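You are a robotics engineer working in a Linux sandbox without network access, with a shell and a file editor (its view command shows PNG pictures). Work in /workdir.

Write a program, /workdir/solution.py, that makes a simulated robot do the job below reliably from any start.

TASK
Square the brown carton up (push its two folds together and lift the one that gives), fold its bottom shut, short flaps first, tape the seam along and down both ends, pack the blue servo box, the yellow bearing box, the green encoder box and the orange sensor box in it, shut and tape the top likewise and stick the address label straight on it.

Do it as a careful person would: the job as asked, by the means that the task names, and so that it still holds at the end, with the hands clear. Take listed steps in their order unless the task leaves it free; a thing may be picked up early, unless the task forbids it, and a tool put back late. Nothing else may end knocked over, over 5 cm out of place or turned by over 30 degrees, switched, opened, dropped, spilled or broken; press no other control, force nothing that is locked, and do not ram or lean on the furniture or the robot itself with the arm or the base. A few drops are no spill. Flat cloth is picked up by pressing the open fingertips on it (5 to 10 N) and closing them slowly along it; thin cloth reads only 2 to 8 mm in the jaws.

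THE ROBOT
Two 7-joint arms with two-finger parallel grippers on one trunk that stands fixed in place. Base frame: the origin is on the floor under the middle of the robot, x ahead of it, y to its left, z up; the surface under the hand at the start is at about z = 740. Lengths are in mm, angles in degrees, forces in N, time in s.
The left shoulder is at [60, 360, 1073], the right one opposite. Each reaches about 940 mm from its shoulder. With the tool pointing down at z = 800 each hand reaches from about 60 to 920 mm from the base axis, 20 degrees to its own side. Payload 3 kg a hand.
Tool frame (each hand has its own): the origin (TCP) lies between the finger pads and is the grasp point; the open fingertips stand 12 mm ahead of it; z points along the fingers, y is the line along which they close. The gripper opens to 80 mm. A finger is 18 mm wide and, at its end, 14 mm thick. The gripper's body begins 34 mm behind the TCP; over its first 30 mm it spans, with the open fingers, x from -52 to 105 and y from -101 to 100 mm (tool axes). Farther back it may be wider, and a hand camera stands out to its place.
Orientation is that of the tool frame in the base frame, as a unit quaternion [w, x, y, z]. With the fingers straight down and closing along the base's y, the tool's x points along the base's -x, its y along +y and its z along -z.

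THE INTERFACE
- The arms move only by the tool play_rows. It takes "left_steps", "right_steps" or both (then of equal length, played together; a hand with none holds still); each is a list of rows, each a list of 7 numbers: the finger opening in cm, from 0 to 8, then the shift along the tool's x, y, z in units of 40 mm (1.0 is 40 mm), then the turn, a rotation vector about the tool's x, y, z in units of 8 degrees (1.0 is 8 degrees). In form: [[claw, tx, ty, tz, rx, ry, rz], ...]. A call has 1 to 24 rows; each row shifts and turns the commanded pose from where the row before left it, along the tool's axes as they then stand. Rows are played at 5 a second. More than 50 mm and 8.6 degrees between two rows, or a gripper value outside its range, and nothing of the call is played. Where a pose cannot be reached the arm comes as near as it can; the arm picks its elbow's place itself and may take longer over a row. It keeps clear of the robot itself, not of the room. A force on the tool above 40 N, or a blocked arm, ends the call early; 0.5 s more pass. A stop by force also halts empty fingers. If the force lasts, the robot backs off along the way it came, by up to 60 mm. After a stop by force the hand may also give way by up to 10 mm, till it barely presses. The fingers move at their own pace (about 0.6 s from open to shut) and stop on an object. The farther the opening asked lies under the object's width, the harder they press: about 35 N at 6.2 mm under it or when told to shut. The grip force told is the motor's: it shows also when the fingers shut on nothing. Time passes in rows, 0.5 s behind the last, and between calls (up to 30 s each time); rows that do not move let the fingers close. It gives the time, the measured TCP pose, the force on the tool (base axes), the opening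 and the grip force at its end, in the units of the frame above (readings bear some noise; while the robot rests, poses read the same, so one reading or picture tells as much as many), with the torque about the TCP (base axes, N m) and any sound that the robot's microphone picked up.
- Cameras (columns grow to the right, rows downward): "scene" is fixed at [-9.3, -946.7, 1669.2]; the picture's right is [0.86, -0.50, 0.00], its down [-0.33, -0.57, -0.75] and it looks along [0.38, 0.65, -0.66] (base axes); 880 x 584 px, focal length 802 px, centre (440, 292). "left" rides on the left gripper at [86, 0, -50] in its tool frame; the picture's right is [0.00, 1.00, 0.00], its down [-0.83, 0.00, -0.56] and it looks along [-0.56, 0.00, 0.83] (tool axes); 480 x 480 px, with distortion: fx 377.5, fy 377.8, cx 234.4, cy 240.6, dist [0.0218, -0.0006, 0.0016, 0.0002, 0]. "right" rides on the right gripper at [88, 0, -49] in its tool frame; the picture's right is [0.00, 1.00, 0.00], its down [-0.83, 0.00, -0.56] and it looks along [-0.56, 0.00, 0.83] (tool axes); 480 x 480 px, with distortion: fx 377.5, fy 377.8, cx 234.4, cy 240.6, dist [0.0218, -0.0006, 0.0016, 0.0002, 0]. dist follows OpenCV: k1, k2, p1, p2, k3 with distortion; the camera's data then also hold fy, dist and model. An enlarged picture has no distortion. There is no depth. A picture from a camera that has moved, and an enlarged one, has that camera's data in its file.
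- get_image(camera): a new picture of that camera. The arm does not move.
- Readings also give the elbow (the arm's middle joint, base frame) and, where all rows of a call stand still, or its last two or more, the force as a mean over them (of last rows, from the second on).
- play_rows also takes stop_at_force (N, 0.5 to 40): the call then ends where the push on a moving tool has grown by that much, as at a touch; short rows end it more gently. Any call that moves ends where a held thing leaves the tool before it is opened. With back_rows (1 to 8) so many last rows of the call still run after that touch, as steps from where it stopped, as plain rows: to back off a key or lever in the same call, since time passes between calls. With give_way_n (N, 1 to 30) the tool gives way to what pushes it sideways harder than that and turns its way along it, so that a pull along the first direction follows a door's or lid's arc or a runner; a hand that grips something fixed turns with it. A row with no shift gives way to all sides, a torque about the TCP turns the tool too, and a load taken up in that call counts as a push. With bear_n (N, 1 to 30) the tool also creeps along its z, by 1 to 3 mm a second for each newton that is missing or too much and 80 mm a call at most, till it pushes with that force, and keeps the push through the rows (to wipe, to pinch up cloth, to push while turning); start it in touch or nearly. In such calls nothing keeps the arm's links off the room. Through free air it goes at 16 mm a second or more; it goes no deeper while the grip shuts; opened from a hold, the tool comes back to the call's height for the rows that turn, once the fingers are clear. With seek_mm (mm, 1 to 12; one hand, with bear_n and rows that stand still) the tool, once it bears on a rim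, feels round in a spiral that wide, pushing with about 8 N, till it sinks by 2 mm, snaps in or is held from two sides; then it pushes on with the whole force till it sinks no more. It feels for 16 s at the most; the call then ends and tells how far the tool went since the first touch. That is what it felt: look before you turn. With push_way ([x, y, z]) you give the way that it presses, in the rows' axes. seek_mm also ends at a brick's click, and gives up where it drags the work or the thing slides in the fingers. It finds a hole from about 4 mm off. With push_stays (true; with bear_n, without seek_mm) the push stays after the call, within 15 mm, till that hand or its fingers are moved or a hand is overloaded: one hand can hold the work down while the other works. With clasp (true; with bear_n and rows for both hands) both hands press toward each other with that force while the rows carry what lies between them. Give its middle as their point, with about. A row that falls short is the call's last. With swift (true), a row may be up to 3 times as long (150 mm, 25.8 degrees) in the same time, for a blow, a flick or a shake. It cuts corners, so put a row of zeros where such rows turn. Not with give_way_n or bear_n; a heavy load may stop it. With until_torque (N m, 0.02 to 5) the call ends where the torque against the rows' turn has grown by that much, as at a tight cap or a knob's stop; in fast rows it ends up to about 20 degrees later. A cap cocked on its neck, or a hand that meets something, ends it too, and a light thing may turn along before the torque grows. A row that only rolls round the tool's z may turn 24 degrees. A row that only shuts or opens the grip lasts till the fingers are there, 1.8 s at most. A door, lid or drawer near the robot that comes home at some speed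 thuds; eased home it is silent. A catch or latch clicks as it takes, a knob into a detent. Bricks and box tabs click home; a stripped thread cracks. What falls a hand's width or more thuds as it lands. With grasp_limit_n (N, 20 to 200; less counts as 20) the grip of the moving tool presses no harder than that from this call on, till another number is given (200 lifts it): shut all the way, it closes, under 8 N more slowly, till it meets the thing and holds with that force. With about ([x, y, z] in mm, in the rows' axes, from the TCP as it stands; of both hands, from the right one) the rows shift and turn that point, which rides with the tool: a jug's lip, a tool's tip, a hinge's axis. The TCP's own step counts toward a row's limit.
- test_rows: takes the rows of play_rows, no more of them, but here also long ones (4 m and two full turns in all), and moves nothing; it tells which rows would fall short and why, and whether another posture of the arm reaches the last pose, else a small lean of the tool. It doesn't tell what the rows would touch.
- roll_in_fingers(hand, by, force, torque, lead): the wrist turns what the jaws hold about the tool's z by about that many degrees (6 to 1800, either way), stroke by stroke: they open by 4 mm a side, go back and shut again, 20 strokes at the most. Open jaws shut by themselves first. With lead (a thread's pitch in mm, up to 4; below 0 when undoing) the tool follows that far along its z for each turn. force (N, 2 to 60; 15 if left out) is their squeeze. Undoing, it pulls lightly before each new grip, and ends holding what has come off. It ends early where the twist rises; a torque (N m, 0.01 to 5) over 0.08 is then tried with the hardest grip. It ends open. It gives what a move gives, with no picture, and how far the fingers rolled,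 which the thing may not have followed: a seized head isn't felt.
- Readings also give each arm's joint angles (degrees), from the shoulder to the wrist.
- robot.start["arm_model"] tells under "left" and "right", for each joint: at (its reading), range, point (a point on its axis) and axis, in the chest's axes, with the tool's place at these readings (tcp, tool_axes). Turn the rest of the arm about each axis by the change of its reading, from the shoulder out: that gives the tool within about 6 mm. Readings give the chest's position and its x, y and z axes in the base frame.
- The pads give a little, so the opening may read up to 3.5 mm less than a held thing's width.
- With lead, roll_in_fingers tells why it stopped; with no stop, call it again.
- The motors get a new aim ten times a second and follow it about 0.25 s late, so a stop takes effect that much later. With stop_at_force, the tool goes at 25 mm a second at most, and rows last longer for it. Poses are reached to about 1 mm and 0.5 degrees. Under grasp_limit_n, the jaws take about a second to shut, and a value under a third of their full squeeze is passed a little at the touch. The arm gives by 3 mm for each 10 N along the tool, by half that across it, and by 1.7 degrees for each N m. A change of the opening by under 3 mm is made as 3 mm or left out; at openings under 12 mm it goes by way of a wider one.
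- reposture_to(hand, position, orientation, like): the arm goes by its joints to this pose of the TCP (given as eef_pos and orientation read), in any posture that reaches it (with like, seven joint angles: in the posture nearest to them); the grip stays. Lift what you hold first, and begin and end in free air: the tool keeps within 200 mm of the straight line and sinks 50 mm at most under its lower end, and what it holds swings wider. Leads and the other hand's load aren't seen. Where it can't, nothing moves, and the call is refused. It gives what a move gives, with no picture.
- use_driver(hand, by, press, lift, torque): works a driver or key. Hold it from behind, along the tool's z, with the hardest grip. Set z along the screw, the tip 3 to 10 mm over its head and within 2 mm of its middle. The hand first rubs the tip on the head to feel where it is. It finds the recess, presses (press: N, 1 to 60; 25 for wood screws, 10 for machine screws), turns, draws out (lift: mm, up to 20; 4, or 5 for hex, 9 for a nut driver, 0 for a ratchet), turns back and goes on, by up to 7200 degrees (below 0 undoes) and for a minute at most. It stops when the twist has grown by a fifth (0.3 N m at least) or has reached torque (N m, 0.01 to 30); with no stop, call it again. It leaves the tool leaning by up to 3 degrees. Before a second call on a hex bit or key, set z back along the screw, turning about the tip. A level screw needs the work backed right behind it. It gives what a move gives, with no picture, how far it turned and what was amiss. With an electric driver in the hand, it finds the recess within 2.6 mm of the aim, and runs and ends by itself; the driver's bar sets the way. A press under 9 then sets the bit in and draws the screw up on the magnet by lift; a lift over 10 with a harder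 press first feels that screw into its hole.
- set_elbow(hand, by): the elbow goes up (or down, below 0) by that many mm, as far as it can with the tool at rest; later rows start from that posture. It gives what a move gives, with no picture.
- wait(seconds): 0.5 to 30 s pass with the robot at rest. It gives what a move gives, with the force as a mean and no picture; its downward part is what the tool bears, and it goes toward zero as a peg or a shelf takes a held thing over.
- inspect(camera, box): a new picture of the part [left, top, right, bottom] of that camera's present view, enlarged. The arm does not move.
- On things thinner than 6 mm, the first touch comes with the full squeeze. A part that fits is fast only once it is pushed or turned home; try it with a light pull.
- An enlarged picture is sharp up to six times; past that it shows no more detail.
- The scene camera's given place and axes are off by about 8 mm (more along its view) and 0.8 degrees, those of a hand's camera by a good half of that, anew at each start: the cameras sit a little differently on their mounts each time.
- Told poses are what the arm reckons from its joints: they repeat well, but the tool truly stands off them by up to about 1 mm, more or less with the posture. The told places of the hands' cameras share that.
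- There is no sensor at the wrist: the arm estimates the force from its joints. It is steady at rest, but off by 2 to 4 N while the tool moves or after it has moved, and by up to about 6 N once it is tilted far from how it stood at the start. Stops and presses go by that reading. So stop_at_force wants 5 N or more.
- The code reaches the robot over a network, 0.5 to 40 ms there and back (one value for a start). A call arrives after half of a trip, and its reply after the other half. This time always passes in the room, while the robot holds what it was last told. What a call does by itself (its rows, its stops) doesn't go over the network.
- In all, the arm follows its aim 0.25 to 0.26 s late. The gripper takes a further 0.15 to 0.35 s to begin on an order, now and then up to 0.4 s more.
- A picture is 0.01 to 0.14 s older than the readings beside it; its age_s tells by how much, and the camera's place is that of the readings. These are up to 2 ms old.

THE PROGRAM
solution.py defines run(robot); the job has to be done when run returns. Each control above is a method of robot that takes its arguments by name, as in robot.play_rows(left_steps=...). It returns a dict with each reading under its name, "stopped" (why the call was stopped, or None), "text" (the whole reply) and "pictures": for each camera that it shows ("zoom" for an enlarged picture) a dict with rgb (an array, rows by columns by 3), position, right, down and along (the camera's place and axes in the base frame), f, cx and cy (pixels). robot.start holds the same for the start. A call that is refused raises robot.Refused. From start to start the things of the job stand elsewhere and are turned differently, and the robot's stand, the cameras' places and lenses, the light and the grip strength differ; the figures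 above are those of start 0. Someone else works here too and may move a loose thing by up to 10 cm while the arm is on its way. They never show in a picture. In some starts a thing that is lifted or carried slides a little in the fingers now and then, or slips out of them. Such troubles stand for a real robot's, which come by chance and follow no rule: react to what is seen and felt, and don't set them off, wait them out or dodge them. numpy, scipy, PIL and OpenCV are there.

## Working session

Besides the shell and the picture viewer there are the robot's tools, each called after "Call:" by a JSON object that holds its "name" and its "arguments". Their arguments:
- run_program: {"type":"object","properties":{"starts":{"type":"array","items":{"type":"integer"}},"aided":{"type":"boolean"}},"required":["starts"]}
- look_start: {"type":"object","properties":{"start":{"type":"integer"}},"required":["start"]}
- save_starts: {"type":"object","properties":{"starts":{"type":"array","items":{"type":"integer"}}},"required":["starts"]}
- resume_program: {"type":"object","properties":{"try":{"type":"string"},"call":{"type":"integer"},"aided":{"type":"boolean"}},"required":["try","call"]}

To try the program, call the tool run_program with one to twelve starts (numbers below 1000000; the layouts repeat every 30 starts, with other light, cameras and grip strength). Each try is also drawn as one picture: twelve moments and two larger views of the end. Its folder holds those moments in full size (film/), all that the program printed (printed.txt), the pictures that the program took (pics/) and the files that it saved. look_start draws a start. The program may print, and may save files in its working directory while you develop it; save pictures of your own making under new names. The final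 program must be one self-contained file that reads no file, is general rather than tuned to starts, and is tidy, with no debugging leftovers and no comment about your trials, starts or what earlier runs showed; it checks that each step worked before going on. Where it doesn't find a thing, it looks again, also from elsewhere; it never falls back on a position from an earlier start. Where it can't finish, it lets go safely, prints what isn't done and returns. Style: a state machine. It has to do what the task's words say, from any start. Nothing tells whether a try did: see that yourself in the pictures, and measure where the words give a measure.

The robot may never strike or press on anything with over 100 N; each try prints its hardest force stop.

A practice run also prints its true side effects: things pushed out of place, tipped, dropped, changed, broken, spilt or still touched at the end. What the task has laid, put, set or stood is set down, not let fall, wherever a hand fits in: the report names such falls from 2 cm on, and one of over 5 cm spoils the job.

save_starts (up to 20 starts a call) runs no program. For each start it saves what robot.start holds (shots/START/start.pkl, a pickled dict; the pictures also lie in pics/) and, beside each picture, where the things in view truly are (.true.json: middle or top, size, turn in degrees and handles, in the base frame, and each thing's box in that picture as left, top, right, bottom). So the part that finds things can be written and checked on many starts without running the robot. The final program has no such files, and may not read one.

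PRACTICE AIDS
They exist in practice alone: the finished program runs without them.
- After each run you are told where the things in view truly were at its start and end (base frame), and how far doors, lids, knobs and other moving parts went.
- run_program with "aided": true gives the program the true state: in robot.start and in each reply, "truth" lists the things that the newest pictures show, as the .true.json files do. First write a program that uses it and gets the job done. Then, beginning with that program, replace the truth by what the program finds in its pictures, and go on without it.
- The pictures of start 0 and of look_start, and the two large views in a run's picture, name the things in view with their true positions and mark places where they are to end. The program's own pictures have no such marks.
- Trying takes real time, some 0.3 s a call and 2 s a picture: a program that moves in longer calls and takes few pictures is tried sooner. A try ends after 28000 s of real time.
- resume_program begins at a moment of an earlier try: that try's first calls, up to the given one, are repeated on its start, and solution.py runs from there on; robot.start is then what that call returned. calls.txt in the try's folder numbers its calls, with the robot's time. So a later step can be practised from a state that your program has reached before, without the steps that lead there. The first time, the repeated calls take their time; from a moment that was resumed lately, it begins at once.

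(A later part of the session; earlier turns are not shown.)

```bash
cd /workdir && cat src/core.py && cat dryrun.py
```

```text
"""Squares up a carton, tapes its bottom, packs four boxes, tapes its top and labels it.

Lengths are in mm and angles in degrees, in the robot's base frame. A pose is a pair of a
position and a rotation matrix; a waypoint is a pose, with an opening of the jaws or without.
"""
import itertools
import math
from collections import Counter
from dataclasses import dataclass, replace

import cv2
import numpy as np
from scipy.ndimage import maximum_filter
from scipy.optimize import least_squares
from scipy.spatial.transform import Rotation

HANDS = ("left", "right")
SIGN = {"left": 1, "right": -1}
X, Y, Z = np.eye(3)
TABLE = 740.0


class Trouble(Exception):
    """A step did not go as it should."""


# ---------------------------------------------------------------- geometry

def vec(*parts):
    return np.array(parts, float)


def unit(v):
    return np.asarray(v, float) / np.linalg.norm(v)


def sind(angle):
    return math.sin(math.radians(angle))


def cosd(angle):
    return math.cos(math.radians(angle))


def way(heading):
    """The level unit vector of a heading."""
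    return vec(cosd(heading), sind(heading), 0)


def heading_of(v):
    return math.degrees(math.atan2(v[1], v[0]))


def wrap(angle, period=360):
    return (angle + period / 2) % period - period / 2


def at_height(p, z):
    return vec(p[0], p[1], z)


def rot(axis, angle):
    return Rotation.from_rotvec(unit(axis) * math.radians(angle)).as_matrix()


def turn_between(a, b):
    """The rotation vector from orientation a to b, in the axes of a."""
    return np.degrees(Rotation.from_matrix(a.T @ b).as_rotvec())


def frame(z, x):
    """The orientation with this z axis whose x axis lies nearest to x."""
    z = unit(z)
    x = unit(x - z * (x @ z))
    return np.column_stack([x, np.cross(z, x), z])


def down(yaw):
    """Fingers straight down, the camera looking out toward this heading."""
    return frame(-Z, -way(yaw))


def tilted(side, tilt):
    """Fingers down, the camera on this side, the fingers swung toward that side by tilt."""
    return frame(side * sind(tilt) - Z * cosd(tilt), side)


def placed(point, orientation, tool_point):
    """The pose that brings a point of the tool onto a point of the room."""
    return point - orientation @ tool_point, orientation


TIP = vec(0, 0, 12)
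TIP_CAMERA_EDGE = vec(9, 0, 12)
TIP_FAR_EDGE = vec(-9, 0, 12)
CAMERA_SEAT = vec(87, 0, -50)
CAMERA_AXES = np.column_stack([[0, 1, 0], unit([-0.83, 0, -0.56]), unit([-0.56, 0, 0.83])])


def hand_outline(opening):
    """Points on the fingers and on the underside of the hand, in the tool's axes."""
    half = min(opening, 80) / 2
    fingers = [(x, s * (half + out), z) for x in (-9, 9) for s in (-1, 1) for out, z in ((0, 12), (14, 12), (20, -15))]
    body = [(x, y, -34) for x in (-20, 20) for y in range(-100, 101, 20)]
    block = [(-52, y, z) for y in (-25, 0, 25) for z in (-46, -70, -95)]
    camera = [(x, y, z) for x, z in ((75, -34), (105, -34), (115, -60)) for y in (-25, 0, 25)]
    return np.array(fingers + body + block + camera, float)


def looking(eye, target, yaw=None):
    """The pose whose camera is at eye and sees the target clear of the fingers."""
    along = unit(target - eye)
    ahead = along * vec(1, 1, 0) if yaw is None else way(yaw)
    lower = unit(ahead - along * (ahead @ along))
    camera = np.column_stack([np.cross(lower, along), lower, along]) @ rot(X, -9)
    return placed(eye, camera @ CAMERA_AXES.T, CAMERA_SEAT)


# ---------------------------------------------------------------- arms

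class Arms:
    """Moves the hands by poses, and raises Trouble where a move doesn't come off."""

    def __init__(self, robot):
        self.robot = robot
        self.reply = robot.start
        self.model, self.chest = robot.start["arm_model"], vec(*robot.start["chest position"])
        self.aim = {hand: self.pose(hand) for hand in HANDS}
        self.jaws = {hand: min(80, self.opening(hand)) for hand in HANDS}

    def pose(self, hand):
        w, x, y, z = self.reply[hand + "_orientation"]
        return vec(*self.reply[hand + "_eef_pos"]), Rotation.from_quat([x, y, z, w]).as_matrix()

    def force(self, hand):
        return vec(*self.reply[hand + "_wrist_force"])

    def opening(self, hand):
        return float(self.reply[hand + "_opening"])

    def rows(self, paths, step, turn):
        """Cuts the hands' waypoints into rows that keep pace with each other."""
        rows = {hand: [] for hand in paths}
        for waypoints in zip(*paths.values()):
            legs = {}
            for hand, (p, r, *jaws) in zip(paths, waypoints):
                p0, r0 = self.aim[hand]
                legs[hand] = (p - p0, turn_between(r0, r), r0)
                self.aim[hand] = (p, r)
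                self.jaws[hand] = min(80, jaws[0]) if jaws else self.jaws[hand]
            count = math.ceil(max(max(np.linalg.norm(shift) / step, np.linalg.norm(swing) / turn, 0.1)
                                  for shift, swing, _ in legs.values()) - 1e-6)
            for hand, (shift, swing, r) in legs.items():
                each = Rotation.from_rotvec(np.radians(swing) / count).as_matrix()
                for _ in range(count):
                    rows[hand].append([self.jaws[hand] / 10, *(r.T @ shift / count / 40), *(swing / count / 8)])
                    r = r @ each
        return rows

    def play(self, paths, step=45, turn=8, rest=0, **options):
        """Moves the hands through their waypoints. Tells whether stop_at_force met something."""
        rows = self.rows(paths, step, turn)
        for hand in paths:
            rows[hand] += [[self.jaws[hand] / 10, 0, 0, 0, 0, 0, 0]] * rest
        for first in range(0, len(rows[hand]), 24):
            steps = {h + "_steps": np.array(rows[h][first:first + 24], float).tolist() for h in paths}
            self.reply = self.robot.play_rows(**steps, **options)
            short = [f"{key}: {text}" for key, text in self.reply.items() if "out of reach" in key]
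            stopped = self.reply["stopped"]
            if stopped or short:
                for h in paths:
                    self.aim[h] = self.pose(h)
                if short:
                    raise Trouble(short[0])
                if "stop_at_force" in options and "force" in stopped:
                    return True
                raise Trouble(stopped)
        return False

    def go(self, hand, *waypoints, **options):
        return self.play({hand: waypoints}, **options)

    def both(self, waypoint_of, stations, **options):
        """Moves both hands through waypoint_of(hand, *station) for each station."""
        return self.play({h: [waypoint_of(h, *s) for s in stations] for h in HANDS}, **options)

    def shift(self, hand, by, **options):
        p, r = self.aim[hand]
        return self.go(hand, (p + by, r), **options)

    def rise(self, hand, height, back=0):
        """Draws a hand back and up out of the work. Where the arm can't do that, it tries other ways up."""
        for way_out in (-back * self.aim[hand][1][:, 2], 0 * Z, Y * SIGN[hand] * 20 + Z * 20, X * 20 + Z * 20):
            p, r = self.aim[hand]
            try:
                if p[2] < height:
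                    self.go(hand, (p + way_out, r), (at_height(p + way_out, height), r), step=15)
                return
            except Trouble as trouble:
                print(f"rise: {trouble}")

    def trim(self):
        """Counts on from where the hands really stand. For free air, before a move that has to be exact."""
        for hand in HANDS:
            self.aim[hand] = (self.pose(hand)[0], self.aim[hand][1])

    def grip(self, hand, opening, limit=200):
        self.jaws[hand] = min(80, opening)
        row = [self.jaws[hand] / 10, 0, 0, 0, 0, 0, 0]
        self.reply = self.robot.play_rows(**{hand + "_steps": [row]}, grasp_limit_n=limit)
        if self.reply["stopped"]:
            self.aim[hand] = self.pose(hand)
        return self.opening(hand)

    def wait(self, seconds):
        self.reply = self.robot.wait(seconds=seconds)

    def posture(self, hand, pose, like=None):
        """The joint angles for a pose that lie nearest to like; without it, those with the elbow up."""
        arm = self.model[hand]
        low, high = np.array(arm["range"], float).T
        if like is None:
            bearing = heading_of(pose[0] - 200 * pose[1][:, 2] - self.chest - arm["point"][1])
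            twist = SIGN[hand] * (heading_of(-pose[1][:, 0]) - bearing)
            like = [-SIGN[hand] * bearing, 0, 0, 135, 0, 60, wrap(twist + 45) - 45]

        def misses(angles):
            p, r = vec(*arm["tcp"]), np.array(arm["tool_axes"]).T
            for point, axis, turn in list(zip(arm["point"], arm["axis"], angles - arm["at"]))[::-1]:
                p, r = point + rot(axis, turn) @ (p - point), rot(axis, turn) @ r
            return np.r_[self.chest + p - pose[0], 5 * turn_between(r, pose[1]), 0.1 * (angles - like)]

        return least_squares(misses, np.clip(like, low + 6, high - 6), bounds=(low + 5, high - 5), x_scale=20).x

    def settle(self, hand, pose, like=None):
        """Goes by the joints to a pose in free air."""
        x, y, z, w = Rotation.from_matrix(pose[1]).as_quat().tolist()
        try:
            self.reply = self.robot.reposture_to(hand=hand, position=pose[0].tolist(), orientation=[w, x, y, z],
                                                 like=self.posture(hand, pose, like).tolist())
        except self.robot.Refused as refusal:
            raise Trouble(str(refusal)) from None
        self.aim[hand] = self.pose(hand) if self.reply["stopped"] else pose[:2]
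        if self.reply["stopped"]:
            raise Trouble(self.reply["stopped"])

    def picture(self, hand):
        return self.robot.get_image(camera=hand)["pictures"][hand]

import dry,sys,traceback,builtins
from dry import *
PAR['lim']=.005
np.set_printoptions(precision=0,suppress=True,linewidth=200)
exec(open('src/core.py').read()+open('src/sight.py').read()+open('src/job.py').read())
LEAF=[(733,-203,-94),(737,-201,-96),(721,-183,-98),(725,-206,-74),(743,-173,-73),(732,-191,-84),(735,-181,-80),(720,-189,-85),(756,-238,-101)]
def seg(a,b,n,r): return [np.r_[a+(b-a)*t,r] for t in np.linspace(0,1,n)]
def body(h,q,op):
    p,R,P,A=fk(h,q); T=lambda *v:p+R@vec(*v)
    arm=seg(P[1],P[3],5,62)+seg(P[3]-50*A[3],P[3]+50*A[3],2,60)+seg(P[3],P[5],7,55)+seg(P[5]-55*A[5],P[5]+55*A[5],3,52)+seg(T(0,0,-150),T(0,0,-245),3,48)
    hand=[x for z in(-54,-88) for x in seg(T(0,-80,z),T(0,80,z),7,21)]+seg(T(100,-8,-55),T(100,8,-55),2,19)+seg(T(-36,0,-72),T(-36,0,-82),2,17)
    fing=[x for s in(-1,1) for x in seg(T(0,s*(op/2+7),3),T(0,s*(op/2+12),-30),3,9)]
    return np.array(arm),np.array(hand),np.array(fing)
def gun(h,q):
    if h!='right' or not(STATE[0]=='tape' and robot.op[h]<25): return np.zeros((0,4))
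    p,R=fk(h,q)[:2]; T=lambda *g:p+R@GUN_GRIP[1].T@(vec(*g)-vec(5.5,0,0)-GUN_GRIP[0])
    return np.array(seg(T(-50,0,0),T(60,0,0),5,14)+[np.r_[T(130+37*cosd(a),26+37*sind(a),z),18] for a in range(0,360,45) for z in(-10,10)]+seg(T(235,-34,-13),T(235,-34,13),2,13))
def shoulder(h,q):
    G=gun(h,q)
    if not len(G): return 999
    p,R,P,A=fk(h,q); S=np.array(seg(P[1]-70*A[1],P[1]+70*A[1],7,60)+seg(P[1]-Z*250,P[1],6,62)+seg(P[1],P[3],5,62))
    return (np.linalg.norm(G[:,None,:3]-S[None,:,:3],axis=2)-G[:,None,3]-S[None,:,3]).min()
def boxd(S,c,R,half):
    d=np.abs((S[:,:3]-c)@R)-half; return (np.linalg.norm(np.maximum(d,0),axis=1)+np.minimum(d.max(1),0)-S[:,3]).min()
def leaf(S):
    out=[]
    for x,y,yaw in LEAF:
        u=way(yaw); w=np.cross(Z,u); e=Z*cosd(30)+w*sind(30); out.append(boxd(S,vec(x,y,740)-102*w+e*153,np.column_stack([u,e,np.cross(u,e)]),vec(210,153,1)))
    return min(out)
def cartond(S,c):
    if c.stance=='lying': return boxd(S,c.centre,rot(Z,c.heading),vec(110+80*abs(cosd(c.shear)),131,c.centre[2]-740))
    if c.stance=='on end': return boxd(S,c.centre+way(c.heading)*39,rot(Z,c.heading),vec(92,84,114))
    up=51+81*max(cosd(f) for f in c.flaps); lo=c.centre[2]-740
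    return boxd(S,c.centre+Z*(up-lo)/2,rot(Z,c.heading),vec(114,84,(up+lo)/2))
robot=Dry(int(sys.argv[2]) if len(sys.argv)>2 else 1); job=Job(robot); ONLY=sys.argv[1].split(',') if len(sys.argv)>1 and sys.argv[1] else None
STATE=['']
def report(hs,what,carton):
    tr=robot.trace[:]; robot.trace.clear()
    if ONLY and STATE[0] not in ONLY or not tr: return
    who=[f for f in traceback.extract_stack()[:-2] if f.name not in('go','both','shift','play','<lambda>','glide')][-1]
    for h in hs:
        o=[k for k in HANDS if k!=h][0]; m={}
        for t in tr[::2]+tr[-1:]:
            a,b,f=body(h,t[h],robot.op[h]); S=np.r_[a,b,f,gun(h,t[h])]; O=np.concatenate(body(o,t[o],robot.op[o])); AB=np.r_[a[5:],b]
            v=dict(butt=shoulder(h,t[h]),lim=np.minimum(t[h]-LO,HI-t[h]).min(),arms=(np.linalg.norm(S[:,None,:3]-O[None,:,:3],axis=2)-S[:,None,3]-O[None,:,3]).min(),leaf=leaf(S),gun=boxd(AB,vec(470,-515,769),np.eye(3),vec(150,75,29)),board=boxd(AB,vec(385,135,765),np.eye(3),vec(105,120,25)),feed=boxd(AB,vec(595,120,778),np.eye(3),vec(95,100,38)),table=(AB[:,2]-AB[:,3]).min()-740,carton=cartond(S,carton))
            for k in v: m[k]=min(m.get(k,1e9),v[k])
        e=np.linalg.norm(fk(h,robot.q[h])[0]-job.arms.aim[h][0]); q=robot.q[h]
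        lim=dict(butt=60,lim=10,arms=60,leaf=20,gun=15,board=15,feed=15,table=15,carton=25)
        bad=' '.join('%s=%d'%(k,m[k]) for k in m if m[k]<lim[k] and (k!='carton' or what=='S' or who.name in('aim_camera','grip_gun')))+(' ERR %.0f'%e if e>2 else '')+(' DRIFT' if abs(q[2])>62 else '')
        if bad or ONLY: builtins.print('  %s:%d'%(who.name,who.lineno),what+h[0],job.arms.aim[h][0],'q',np.round(q).astype(int).tolist(),bad)
_p,_s=Arms.play,Arms.settle
def play(s,paths,*a,**k): r=_p(s,paths,*a,**k); report(paths,'',job.carton); return r
def settle(s,h,*a,**k): _s(s,h,*a,**k); report([h],'S',job.carton)
Arms.play,Arms.settle=play,settle
Job.view=lambda s,h:None
_step=Job.step
def step(s,st):
    if st!='survey': builtins.print('==',st,'t=%d'%robot.t)
    STATE[0]=st; SEEN.add(st); return _step(s,st)
Job.step=step
import os
ENV=lambda k,d:[float(x) for x in os.environ.get(k,d).split(',')]
mount_errors=lambda *v:({h:np.zeros(6) for h in HANDS},999)
colour_gains=lambda v:1
Outlines=lambda v:None
CARTON=ENV('CARTON','400,-190,-110'); job.carton=job.last_seen=Carton('lying',*CARTON,2)
find_carton=lambda v,g:g[0]
G=ENV('GUN','440,-535,5')
find_gun=lambda v:replace(gun_model(),centre=vec(G[0],G[1],769)-88*way(G[2])-17.5*way(G[2]+90),axes=rot(Z,G[2]))
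SL=dict(blue=(-45,47),green=(-45,-37),orange=(49,-37),yellow=(49,48)); B=ENV('BOARD','385,135,-92')
BOXES={n:replace(box_model(n),centre=vec(B[0],B[1],749+BOX_SIZES[n][2]/2)+way(B[2])*SL[n][0]+way(B[2]+90)*SL[n][1],axes=rot(Z,B[2])) for n in SL}
find_box=lambda v,n:BOXES[n]
L=ENV('LABEL','555,110,0')
SEEN=set()
find_label=lambda v,z,r:Solid(vec(L[0],L[1],z[2]),rot(Z,L[2] if z[2]==FEEDER_TOP else job.carton.heading),vec(75,50,.1),[]) if z[2]==FEEDER_TOP or 'stick_label' in SEEN else None
best_solid=lambda o,seeds,*a,**k:seeds[0]
evidence=lambda *a:(1,1)
taped_places=lambda v,c,p:np.ones(len(p),bool)
_grip=Arms.grip
def grip(s,h,op,*a,**k):
    robot.held={'take_gun':21,'flip_gun':21,'drag_gun':21 if job.gun is None or job.gun.axes[2,2]>.7 else 54,'pick_box':WIDTH[0]}.get(STATE[0],0)*(op==0)
    return _grip(s,h,op,*a,**k)
Arms.grip=grip
WIDTH=[0]; _grips=Job.grips
def grips(s,b):
    g=_grips(s,b); WIDTH[0]=g[0][2]; builtins.print('   grip',[n for n in b if b[n] is g[0][0]],'side %.0f width %.0f room %.0f'%g[0][1:]); return g
Job.grips=grips
_down=Job.set_box_down
def set_down(s,pose):
    _down(s,pose); n=[n for n in BOXES if tuple(BOX_SIZES[n])==tuple(s.box[0].size)][0]; BOXES[n]=replace(BOXES[n],centre=pose[0]-Z*(BOX_SIZES[n][2]/2-BOX_DEPTH))
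Job.set_box_down=set_down
if __name__=='__main__':
    if os.environ.get('FROM'):
        exec(os.environ['FROM'])
    else: job.run()
    print('t=%d'%robot.t)
```

```bash
cd /workdir && cat src/sight.py
```

```text
# ---------------------------------------------------------------- cameras

COLOURS = {"red": (1, 10, 0.5), "orange": (20, 5, 0.68), "yellow": (42, 7, 0.68),    # hue, its spread, least saturation
           "green": (125, 25, 0.35), "blue": (219, 14, 0.5)}


class View:
    """A hand camera's picture, with the camera's place and colours put right."""

    def __init__(self, picture, mount=np.zeros(6), gains=np.ones(3)):
        self.picture, self.gains = picture, gains
        self.rgb = np.asarray(picture["rgb"], np.uint8)
        self.focal = vec(picture["f"], picture.get("fy", picture["f"]))
        self.middle = vec(picture["cx"], picture["cy"])
        self.dist = vec(*picture.get("dist", [0] * 5))
        self.place(mount)

    def place(self, mount):
        told = np.column_stack([self.picture[axis] for axis in ("right", "down", "along")])
        self.axes = told @ Rotation.from_rotvec(np.radians(mount[3:])).as_matrix()
        self.eye = vec(*self.picture["position"]) + told @ mount[:3]

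    def project(self, points):
        q = (points - self.eye) @ self.axes
        xy = np.clip(q[..., :2] / np.maximum(q[..., 2:], 1), -2, 2)
        k1, k2, p1, p2, _ = self.dist
        r2 = (xy * xy).sum(-1, keepdims=True)
        skew = 2 * (xy @ vec(p2, p1))[..., None]
        return (xy * (1 + r2 * (k1 + r2 * k2) + skew) + r2 * vec(p2, p1)) * self.focal + self.middle

    def bearings(self, pixels):
        """Unit rays through pixels, in the camera's axes."""
        matrix = np.array([[self.focal[0], 0, self.middle[0]], [0, self.focal[1], self.middle[1]], [0, 0, 1]])
        xy = cv2.undistortPoints(np.array(pixels, float).reshape(-1, 1, 2), matrix, self.dist).reshape(-1, 2)
        rays = np.column_stack([xy, np.ones(len(xy))])
        return rays / np.linalg.norm(rays, axis=1, keepdims=True)

    def on_level(self, pixels, z):
        rays = self.bearings(pixels) @ self.axes.T
        return self.eye + rays * (z - self.eye[2]) / np.minimum(rays[:, 2:], -1e-3)

    def clear(self, pixels):
        """Which pixels lie in the picture and off the open fingers."""
        u, v = pixels[..., 0], pixels[..., 1]
        return (u > 4) & (u < 475) & (v > 4) & (v < 475) & ((v < 335) | (abs(u - 237) < 105))

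    def mask(self, colour):
        smooth = cv2.GaussianBlur((self.rgb * self.gains).astype(np.float32), (0, 0), 1)
        hue, saturation, value = cv2.split(cv2.cvtColor(smooth, cv2.COLOR_RGB2HSV))
        if colour == "white":
            return (saturation < 0.22) & (value > 1.1 * np.median(value))
        middle, spread, least = COLOURS[colour]
        return (abs(wrap(hue - middle)) < spread) & (saturation > least) & (value > 40)

    def patches(self, colour):
        """The middle pixels of the largest patches of a colour."""
        mask = cv2.morphologyEx(self.mask(colour).astype(np.uint8), cv2.MORPH_CLOSE, np.ones((7, 7)))
        contours = sorted(cv2.findContours(mask, cv2.RETR_EXTERNAL, cv2.CHAIN_APPROX_SIMPLE)[0], key=cv2.contourArea)
        return [cv2.minAreaRect(c)[0] for c in contours[::-1][:6] if cv2.contourArea(c) > 120]


def colour_gains(views):
    """The gains that give the wood of the table its own colour in these views."""
    pixels = np.concatenate([view.rgb[::4, ::4].reshape(-1, 3) for view in views]) + 1.0
    tints = pixels / pixels[:, 1:2]
    wood = (tints[:, 0] > 1.02) & (abs(tints[:, 2] - 0.66) < 0.26) & (pixels[:, 1] > 50)
    return vec(1.24, 1, 0.66) / np.median(tints[wood], axis=0)


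def mount_errors(views, level):
    """How each camera sits off its told place, from features that several views share.

    views: pairs of a hand and a View. level: the height of a printed face that they show.
    Gives a shift and a turn in the camera's axes for each hand, and how many features agree on that face.
    """
    sift = cv2.SIFT_create(contrastThreshold=0.02, enable_precise_upscale=True)
    features = []
    for _, view in views:
        keys, marks = sift.detectAndCompute(cv2.cvtColor(view.rgb, cv2.COLOR_RGB2GRAY), None)
        pixels = np.array([key.pt for key in keys])
        keep = view.clear(pixels)
        features.append((view, view.bearings(pixels[keep]), marks[keep]))
    pairs = []
    for (a, rays_a, marks_a), (b, rays_b, marks_b) in itertools.combinations(features, 2):
        good = [m for m, second in cv2.BFMatcher().knnMatch(marks_a, marks_b, k=2) if m.distance < 0.75 * second.distance]
        pairs.append((a, b, rays_a[[m.queryIdx for m in good]], rays_b[[m.trainIdx for m in good]]))

    def crossings(mounts):
        """For each pair of rays: by how many pixels they miss each other, how far over the level, and at what angle."""
        for hand, view in views:
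            view.place(mounts.reshape(2, 6)[HANDS.index(hand)])
        out = []
        for a, b, rays_a, rays_b in pairs:
            u, v, base = rays_a @ a.axes.T, rays_b @ b.axes.T, b.eye - a.eye
            across, normal_u, normal_v = np.cross(u, v), np.cross(base, u), np.cross(base, v)
            miss = across @ base / np.sqrt((normal_u ** 2 + normal_v ** 2).sum(1)) * a.focal[0]
            sine = np.linalg.norm(across, axis=1) + 1e-9
            out.append([miss, a.eye[2] + u[:, 2] * (normal_v * across).sum(1) / sine ** 2 - level, sine])
        return np.concatenate(out, axis=1)

    def misfit(mounts):
        miss, over, sine = crossings(mounts)
        return np.r_[miss * weight / max(scale, 2), (over * sine * weight)[on_level] / 2, mounts / spread]

    spread = np.tile([3.5, 3.5, 6, 0.35, 0.35, 0.35], 2)
    mounts = np.zeros(12)
    for scale in (8, 3, 1, 0.6, 0.6, 0.6):
        miss, over, sine = crossings(mounts)
        weight = 1 / (1 + (miss / scale) ** 2)
        on_level = (abs(over) < 10) & (sine > 0.25) & (weight > 0.2) & (scale < 3)
        if on_level.any():
            on_level &= abs(over - np.median(over[on_level])) < 4
        mounts = least_squares(misfit, mounts).x
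    return dict(zip(HANDS, mounts.reshape(2, 6))), int(on_level.sum())


# ---------------------------------------------------------------- the things

SHORT_HINGE, LONG_HINGE, LID = 47.5, 51.0, 53.0    # heights over the middle of the walls
END, SIDE = 112.0, 82.0                            # from the middle to the short and the long walls
SURE, LIKELY = 0.5, 0.36                           # shares of a shape's edges that show in the pictures
BOX_SIZES = {"green": (62, 42, 34), "blue": (70, 45, 40), "orange": (48, 48, 36), "yellow": (52, 52, 28)}
GUN_HUB, ROLLER, GUN_NOSE = vec(124.5, 25.5, 24.5), vec(229.5, -34, 0), vec(240.5, -34, -26)
FEEDER_TOP = TABLE + 75.5
TAPED_DOWN = (90.0,) * 4


class Thing:
    """Has a centre and a heading, and can be moved over the table. A station is an x, a y and a heading."""

    @property
    def station(self):
        return (*self.centre[:2], self.heading)

    def near(self, station, distance, angle):
        return math.dist(self.centre[:2], station[:2]) < distance and abs(wrap(self.heading - station[2])) < angle

    def toward(self, station, done=1):
        return self.moved(*done * vec(*(station[:2] - self.centre[:2]), wrap(station[2] - self.heading)))


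@dataclass
class Carton(Thing):
    """The carton as seen. stance is "lying" (flat too), "bottom up", "on end" or "upright".

    Lying, heading runs from its left fold to its right one and shear is its walls' angle.
    Standing, heading runs along the seam and flaps are the angles of the upper flaps, 0 when
    straight and 90 when shut: the short ones ahead and behind, the long ones left and right.
    """
    stance: str
    x: float
    y: float
    heading: float
    shear: float = 90.0
    flaps: tuple = (0.0, 0.0, 0.0, 0.0)

    @property
    def centre(self):
        height = {"lying": 3 + 80 * sind(self.shear), "bottom up": 131, "on end": 114, "upright": 52.5}
        return vec(self.x, self.y, TABLE + height[self.stance])

    def point(self, ahead, left, up):
        return self.centre + way(self.heading) * ahead + way(self.heading + 90) * left + Z * up

    def holds(self, thing):
        """Whether a thing lies between the walls."""
        return all(abs((thing.centre - self.centre) @ rot(Z, self.heading)) < (END - 10, SIDE - 10, SHORT_HINGE))

    def moved(self, x, y, turn):
        return replace(self, x=self.x + x, y=self.y + y, heading=self.heading + turn)

    def with_flap(self, which, angle):
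        return replace(self, flaps=(*self.flaps[:which], angle, *self.flaps[which + 1:]))

    def shape(self):
        """The outer faces of the walls and flaps, and their edges."""
        ahead, left = way(self.heading), way(self.heading + 90)
        length, width, tube, lower = {
            "lying": (ahead, ahead * cosd(self.shear) + Z * sind(self.shear), left, 0),
            "on end": (Z, left, ahead, 90),
            "bottom up": (ahead, left, Z, 0),
            "upright": (ahead, left, Z, 90)}[self.stance]
        panels, edges = [], []
        for i, upper in enumerate(self.flaps):
            along, half, toward, hinge = (width, 80, length, SHORT_HINGE) if i < 2 else (length, 110, width, LONG_HINGE)
            toward = toward * (1, -1)[i % 2]
            out = unit(toward - along * (toward @ along))
            middle = self.centre + toward * (190 - half) + out * 2
            span = along * (half + 3.5 * sind(self.shear))
            corner = middle + out * 1.5 - span - tube * hinge
            panels.append((corner, 2 * span, 2 * hinge * tube))
            if i >= 2:
                edges += [(p, p + 2 * hinge * tube) for p in (corner, corner + 2 * span)]
            for end, angle in ((tube, upper), (-tube, lower)):
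                flap = (end * cosd(angle) - out * sind(angle)) * 80.5
                root = middle + end * hinge + (out * cosd(angle) + end * sind(angle)) * 1.5
                a, b = root - along * (half - 1), root + along * (half - 1)
                panels.append((a, b - a, flap))
                edges += [(a, a + flap), (b, b + flap)]
                edges += [(a, b)] * int(abs(angle) > 25) + [(a + flap, b + flap)] * int(i < 2 or angle < 90)
        return panels, edges


@dataclass
class Solid(Thing):
    """A rigid thing: a block of this size, with further edges (marks) given in its own axes."""
    centre: np.ndarray
    axes: np.ndarray
    size: np.ndarray
    marks: list

    @property
    def heading(self):
        return heading_of(self.axes[:, 0])

    @property
    def top(self):
        return self.centre[2] + abs(self.axes[2]) @ self.size / 2

    def moved(self, x, y, turn):
        return replace(self, centre=self.centre + vec(x, y, 0), axes=rot(Z, turn) @ self.axes)

    def shape(self):
        sides = (self.axes * self.size).T
        corner = self.centre - sides.sum(0) / 2
        panels, edges = [], [self.centre + mark @ self.axes.T for mark in self.marks]
        for a, b, c in (np.roll(sides, i, axis=0) for i in range(3)):
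            panels += [(corner, a, b), (corner + c, a, b)]
            edges += [(p, p + c) for p in (corner, corner + a, corner + b, corner + a + b)]
        return panels, edges

    def distance(self, points):
        """How far points are from the block; below 0 inside it."""
        beyond = abs((points - self.centre) @ self.axes) - self.size / 2
        return np.linalg.norm(np.maximum(beyond, 0), axis=-1) + np.minimum(beyond.max(-1), 0)


def loop(points):
    points = np.array(points, float)
    return list(np.stack([points, np.roll(points, 1, axis=0)], axis=1))


def circle(x, y, z, radius):
    return loop([vec(x, y, z) + way(angle) * radius for angle in range(0, 360, 20)])


def rectangle(x, y, z):
    return loop([(x, y, z), (x, -y, z), (-x, -y, z), (-x, y, z)])


def box_model(name):
    size = vec(*BOX_SIZES[name])
    return Solid(np.zeros(3), np.eye(3), size, rectangle(*size * vec(0.405, 0.325, 0.5)))


def gun_model():
    """The handle, with the rings of the roll and the roller. x runs toward the roller, z is up as it lies."""
    rings = circle(*GUN_HUB, 37) + circle(*GUN_HUB, 54.5) + circle(*ROLLER[:2], 25, 12.5)
    return Solid(np.zeros(3), np.eye(3), vec(128, 21, 26), rings + rectangle(60, 6.5, 14))


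# ---------------------------------------------------------------- fitting outlines

class Outlines:
    """For each pixel of a view and each of 12 directions, how far off the nearest edge of that direction is."""

    def __init__(self, view):
        self.view = view
        light = cv2.GaussianBlur(np.log(view.rgb.astype(np.float32) + 30), (0, 0), 0.9)
        tint = light - light.mean(2, keepdims=True)
        layers = np.dstack([light.mean(2), 1.5 * cv2.GaussianBlur(tint, (0, 0), 0.8)])
        dx, dy = (cv2.Sobel(layers, cv2.CV_32F, *order) / 8 for order in ((1, 0), (0, 1)))
        across = np.arctan2(2 * (dx * dy).sum(2), (dx * dx - dy * dy).sum(2)) / 2
        strength = np.sqrt((dx * dx + dy * dy).sum(2))
        slopes = [np.clip(strength * f(across) * 20000, -2e4, 2e4).astype(np.int16) for f in (np.cos, np.sin)]
        edges = cv2.Canny(*slopes, 300, 560, L2gradient=True) > 0
        self.distance = np.array([cv2.distanceTransform(
            (~edges | (abs(wrap(np.degrees(across) + 90 - 15 * k, 180)) > 17)).astype(np.uint8), cv2.DIST_L2, 5)
            for k in range(12)])

    def gaps(self, points, tangents):
        """How many pixels off the picture shows edges like those at these points, and which points are in sight."""
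        pixels = self.view.project(points)
        run = self.view.project(points + tangents) - pixels
        k = np.rint(np.degrees(np.arctan2(run[..., 1], run[..., 0])) / 15).astype(int) % 12
        u, v = np.moveaxis(np.clip(pixels, 0, 478), -1, 0)
        i, j = v.astype(int), u.astype(int)
        upper, lower = (self.distance[k, row, j] * (j + 1 - u) + self.distance[k, row, j + 1] * (u - j) for row in (i, i + 1))
        return upper * (i + 1 - v) + lower * (v - i), self.view.clear(pixels)

    def support(self, points, tangents, blur):
        """From 0 to 1, how well the picture shows edges at these points. Points out of sight get 0.3."""
        gaps, in_sight = self.gaps(points, tangents)
        return np.where(in_sight, 1 / (1 + (gaps / blur) ** 2), 0.3)


def seen_edges(shape, eye, spacing):
    """Points on those edges of a shape that none of its panels hides from the eye, and their directions.

    shape: the panels, each as a corner and two sides, and the edges, each as its two ends.
    """
    panels, edges = (np.array(part) for part in shape)
    points, tangents = [], []
    for a, b in edges:
        count = max(1, round(np.linalg.norm(b - a) / spacing))
        points.append(a + (b - a) * (np.arange(count)[:, None] + 0.5) / count)
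        tangents.append(np.tile(unit(b - a), (count, 1)))
    points, tangents = np.concatenate(points), np.concatenate(tangents)
    into = np.linalg.inv(np.stack([panels[:, 1], panels[:, 2], np.cross(panels[:, 1], panels[:, 2])], axis=2))
    start = np.einsum("pij,npj->npi", into, points[:, None] - panels[:, 0])
    rays = (eye - points) / np.linalg.norm(eye - points, axis=1, keepdims=True)
    rays = np.einsum("pij,nj->npi", into, rays)
    reach = -start[..., 2] / (rays[..., 2] + 1e-15)
    hit = start[..., :2] + rays[..., :2] * reach[..., None]
    hidden = ((reach > 1) & (abs(hit - 0.5) < 0.5).all(2)).any(1)
    return points[~hidden], tangents[~hidden]


def evidence(outlines, shape):
    """How much speaks for a shape, in mm of edge, and the share of its edges in sight that show."""
    gaps = [each.gaps(*seen_edges(shape, each.view.eye, 4)) for each in outlines]
    support = np.concatenate([1 / (1 + (gap[in_sight] / 1.5) ** 2) for gap, in_sight in gaps])
    return 4 * (support - 0.3).sum(), support.sum() / max(len(support), 30)


def best_moves(outlines, shape, middle, step, reach, swing, count=1):
    """Tries a shape at a grid of level shifts and of turns about its middle. Gives the best, as (x, y, turn)."""
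    size = np.linalg.norm(np.array(shape[1]) - middle, axis=2).max()
    shifts = np.arange(-(reach // step), reach // step + 1) * step
    turns = np.linspace(-swing, swing, 2 * math.ceil(math.radians(swing) * size * 0.6 / step) + 1)
    grid = np.stack(np.meshgrid(shifts, shifts, [0], indexing="ij"), axis=-1)
    score = np.zeros((len(turns), len(shifts), len(shifts)))
    for each in outlines:
        points, tangents = seen_edges(shape, each.view.eye, min(4 + 2.5 * step, size / 5))
        blur = max(1.5, 0.7 * step * each.view.focal[0] / np.linalg.norm(middle - each.view.eye))
        for i, turn in enumerate(turns):
            r = rot(Z, turn)
            score[i] += each.support(middle + (points - middle) @ r.T + grid, tangents @ r.T, blur).sum(-1)
    peaks = np.argwhere(score == maximum_filter(score, 3))
    peaks = sorted(peaks, key=lambda at: -score[tuple(at)])[:count]
    return [(shifts[j], shifts[k], turns[i]) for i, j, k in peaks]


def fitted(outlines, thing, steps):
    """The thing, moved by ever finer steps till its edges lie best on those of the pictures."""
    for step in steps:
        swing = math.degrees(4 * step / np.linalg.norm(np.array(thing.shape()[1]) - thing.centre, axis=2).max())
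        thing = thing.moved(*best_moves(outlines, thing.shape(), thing.centre, step, 3 * step, swing)[0])
    return thing


def find_carton(views, guesses):
    """The carton that explains the pictures best. The first guess is tried near where it stands; failing that,
    all are searched for. Flaps that are guessed to be taped down are taken to be so."""
    outlines = [Outlines(view) for view in views]

    def worth(carton):
        return evidence(outlines, carton.shape())[0]

    def searched(guess, *grid):
        moves = best_moves(outlines, guess.shape(), guess.centre, *grid, count=3)
        return [fitted(outlines, guess.moved(*move), (3, 1.5)) for move in moves]

    def refined(carton):
        expected = carton.flaps
        for steps in ((3, 1.5), (1, 0.4)):
            carton = fitted(outlines, carton, steps)
            if carton.stance == "lying" and carton.shear > 3:
                carton = max((replace(carton, shear=max(2, carton.shear + d)) for d in range(-8, 9)), key=worth)
            elif carton.stance in ("bottom up", "upright") and expected != TAPED_DOWN:
                for i in (2, 3, 0, 1):
                    angles = range(-14, 97) if i < 2 else [*range(-70, 63), 90]
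                    angles = [a for a in angles if (a % 2 == 0 if steps[0] > 1 else abs(a - carton.flaps[i]) <= 3)]
                    carton = max((carton.with_flap(i, angle) for angle in angles),
                                 key=lambda c: worth(c) - min(abs(c.flaps[i] - expected[i]), 50))
        return carton

    found = [refined(guesses[0]), refined(max(searched(guesses[0], 3, 24, 6), key=worth))]
    if evidence(outlines, max(found, key=worth).shape())[1] < SURE:
        rough = [carton for guess in guesses for carton in searched(guess, 8, 128, 36)]
        found += map(refined, sorted(rough, key=worth)[-3:])
    best = max(found, key=worth)
    return best if evidence(outlines, best.shape())[1] > (SURE + LIKELY) / 2 else None


def snugged(outlines, solid):
    """The solid, shifted and turned in all directions till its edges lie best on those of the pictures."""
    def changed(by):
        return replace(solid, centre=solid.centre + by[:3], axes=Rotation.from_rotvec(by[3:] / 40).as_matrix() @ solid.axes)

    def misses(by):
        now = changed(by - 50)
        gaps = [each.gaps(now.centre + points @ now.axes.T, tangents @ now.axes.T)[0]
                for each, (points, tangents) in zip(outlines, edges)]
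        return np.concatenate(gaps + [0.1 * (by - 50)])

    for scale in (3, 1.5, 0.8):
        edges = []
        for each in outlines:
            points, tangents = seen_edges(solid.shape(), each.view.eye, 4)
            keep = each.view.clear(each.view.project(points))
            edges.append(((points[keep] - solid.centre) @ solid.axes, tangents[keep] @ solid.axes))
        fit = least_squares(misses, np.full(6, 50.0), loss="cauchy", f_scale=scale, diff_step=0.006, max_nfev=25)
        solid = changed(fit.x - 50)
    return solid


def best_solid(outlines, seeds, swing, reach=15, least=SURE, free=False):
    """Searches round each seed. Gives the best fit if enough of it shows; free lets it rise and tip too."""
    found = [fitted(outlines, seed.moved(*move), (1.2, 0.4)) for seed in seeds
             for move in best_moves(outlines, seed.shape(), seed.centre, 3, reach, swing, count=2)]
    found = [snugged(outlines, solid) for solid in found] if free else found
    best = max(found, key=lambda solid: evidence(outlines, solid.shape())[0], default=None)
    return best if best and evidence(outlines, best.shape())[1] > least else None


def find_gun(views):
    """The gun as it lies on the table, from its red handle and hub."""
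    seeds, level = [], TABLE + 29
    for view in views:
        for hub, handle in itertools.permutations(view.patches("red")[:3], 2):
            hub, handle = view.on_level([hub], level + GUN_HUB[2])[0], view.on_level([handle], level + 14)[0]
            if abs(np.linalg.norm(hub - handle) - np.linalg.norm(GUN_HUB)) < 35:
                axes = rot(Z, heading_of(hub - handle) - heading_of(GUN_HUB))
                seeds.append(replace(gun_model(), centre=hub - axes @ GUN_HUB, axes=axes))
    outlines = [Outlines(view) for view in views]
    gun = best_solid(outlines, seeds, 8)
    return gun and replace(gun, centre=np.mean([fitted([each], gun, (1.2, 0.4)).centre for each in outlines], axis=0))


def find_fallen_gun(views):
    """The gun upside down or on one of its edges, from its handle, its side plate and the rims of its roll."""
    plate = loop([(x, y, -29) for x, y in ((50, 39), (155, 38), (233, -34), (226, -44), (186, -31), (50, -15))])
    rims = circle(*GUN_HUB[:2], -25, 54.5) + circle(*GUN_HUB[:2], 25, 54.5)
    outlines, seeds = [Outlines(view) for view in views], []
    for roll, pitch, height in ((180, -4, 21), (-90, -21, 32), (90, 7, 18)):
        axes = rot(Y, pitch) @ rot(X, roll)
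        marks = plate + [edge for edge in rims if (axes @ (edge[0] - GUN_HUB * (1, 1, 0)))[2] > 0]
        for view in views:
            for pixel in view.patches("red")[:2]:
                seed = replace(gun_model(), centre=view.on_level([pixel], TABLE + height + 12)[0] - Z * 12, axes=axes, marks=marks)
                seeds.append(seed.moved(*best_moves(outlines, seed.shape(), seed.centre, 6, 24, 180)[0]))
    seeds.sort(key=lambda seed: evidence(outlines, seed.shape())[0])
    return best_solid(outlines, seeds[-4:], 5, 9, least=LIKELY, free=True)


def find_label(views, spot, reach):
    """The address label, lying flat at the height of a spot and within reach of it."""
    middles = []
    for view in views:
        for pixel in view.patches("white"):
            middle = view.on_level([pixel], spot[2])[0]
            if np.linalg.norm(middle - spot) < reach and all(np.linalg.norm(middle - m) > 8 for m in middles):
                middles.append(middle)
    seeds = [Solid(middle, np.eye(3), vec(75, 50, 0.1), []) for middle in middles]
    label = best_solid([Outlines(view) for view in views], seeds, 90)
    return label and replace(label, axes=rot(Z, wrap(label.heading, 180)))


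def find_box(outlines, name):
    """A box that two of the views show, on whichever face it lies."""
    rays = [(each.view.eye, each.view.axes @ bearing) for each in outlines
            for middle in each.view.patches(name)[:2] for bearing in each.view.bearings([middle])]
    tops = []
    for (a, u), (b, v) in itertools.combinations(rays, 2):
        (s, t), *_ = np.linalg.lstsq(np.column_stack([u, -v]), b - a, rcond=None)
        top = (a + u * s + b + v * t) / 2
        if np.linalg.norm(a + u * s - top) < 8 and abs(top[2] - TABLE - 60) < 55:
            tops.append(top)
    if not tops:
        return None
    top = min(tops, key=lambda p: sum(min(np.linalg.norm(p - q), 30) for q in tops))
    seeds = []
    for axes in (np.eye(3), rot(X, 90), rot(Y, 90)):
        box = replace(box_model(name), axes=axes)
        seeds += [replace(box, centre=at_height(top, max(top[2] + more - box.top, TABLE + box.top))) for more in (0, 8)]
    return best_solid(outlines, seeds, 90, free=True)


def taped_places(view, carton, places):
    """Which places of the seam, each given as (ahead, up), are redder in the view than the card beside them."""
    points = np.array([[carton.point(ahead, left, up) for left in (-44, -38, -12, -4, 4, 12, 38, 44)] for ahead, up in places])
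    light = np.log(cv2.GaussianBlur(view.rgb.astype(np.float32), (0, 0), 1.2) + 8)
    redness = cv2.remap(light[..., 0] - light[..., 1], view.project(points).astype(np.float32), None, cv2.INTER_LINEAR)
    return redness[:, 2:6].mean(1) - redness[:, [0, 1, 6, 7]].mean(1) > 0.07
```

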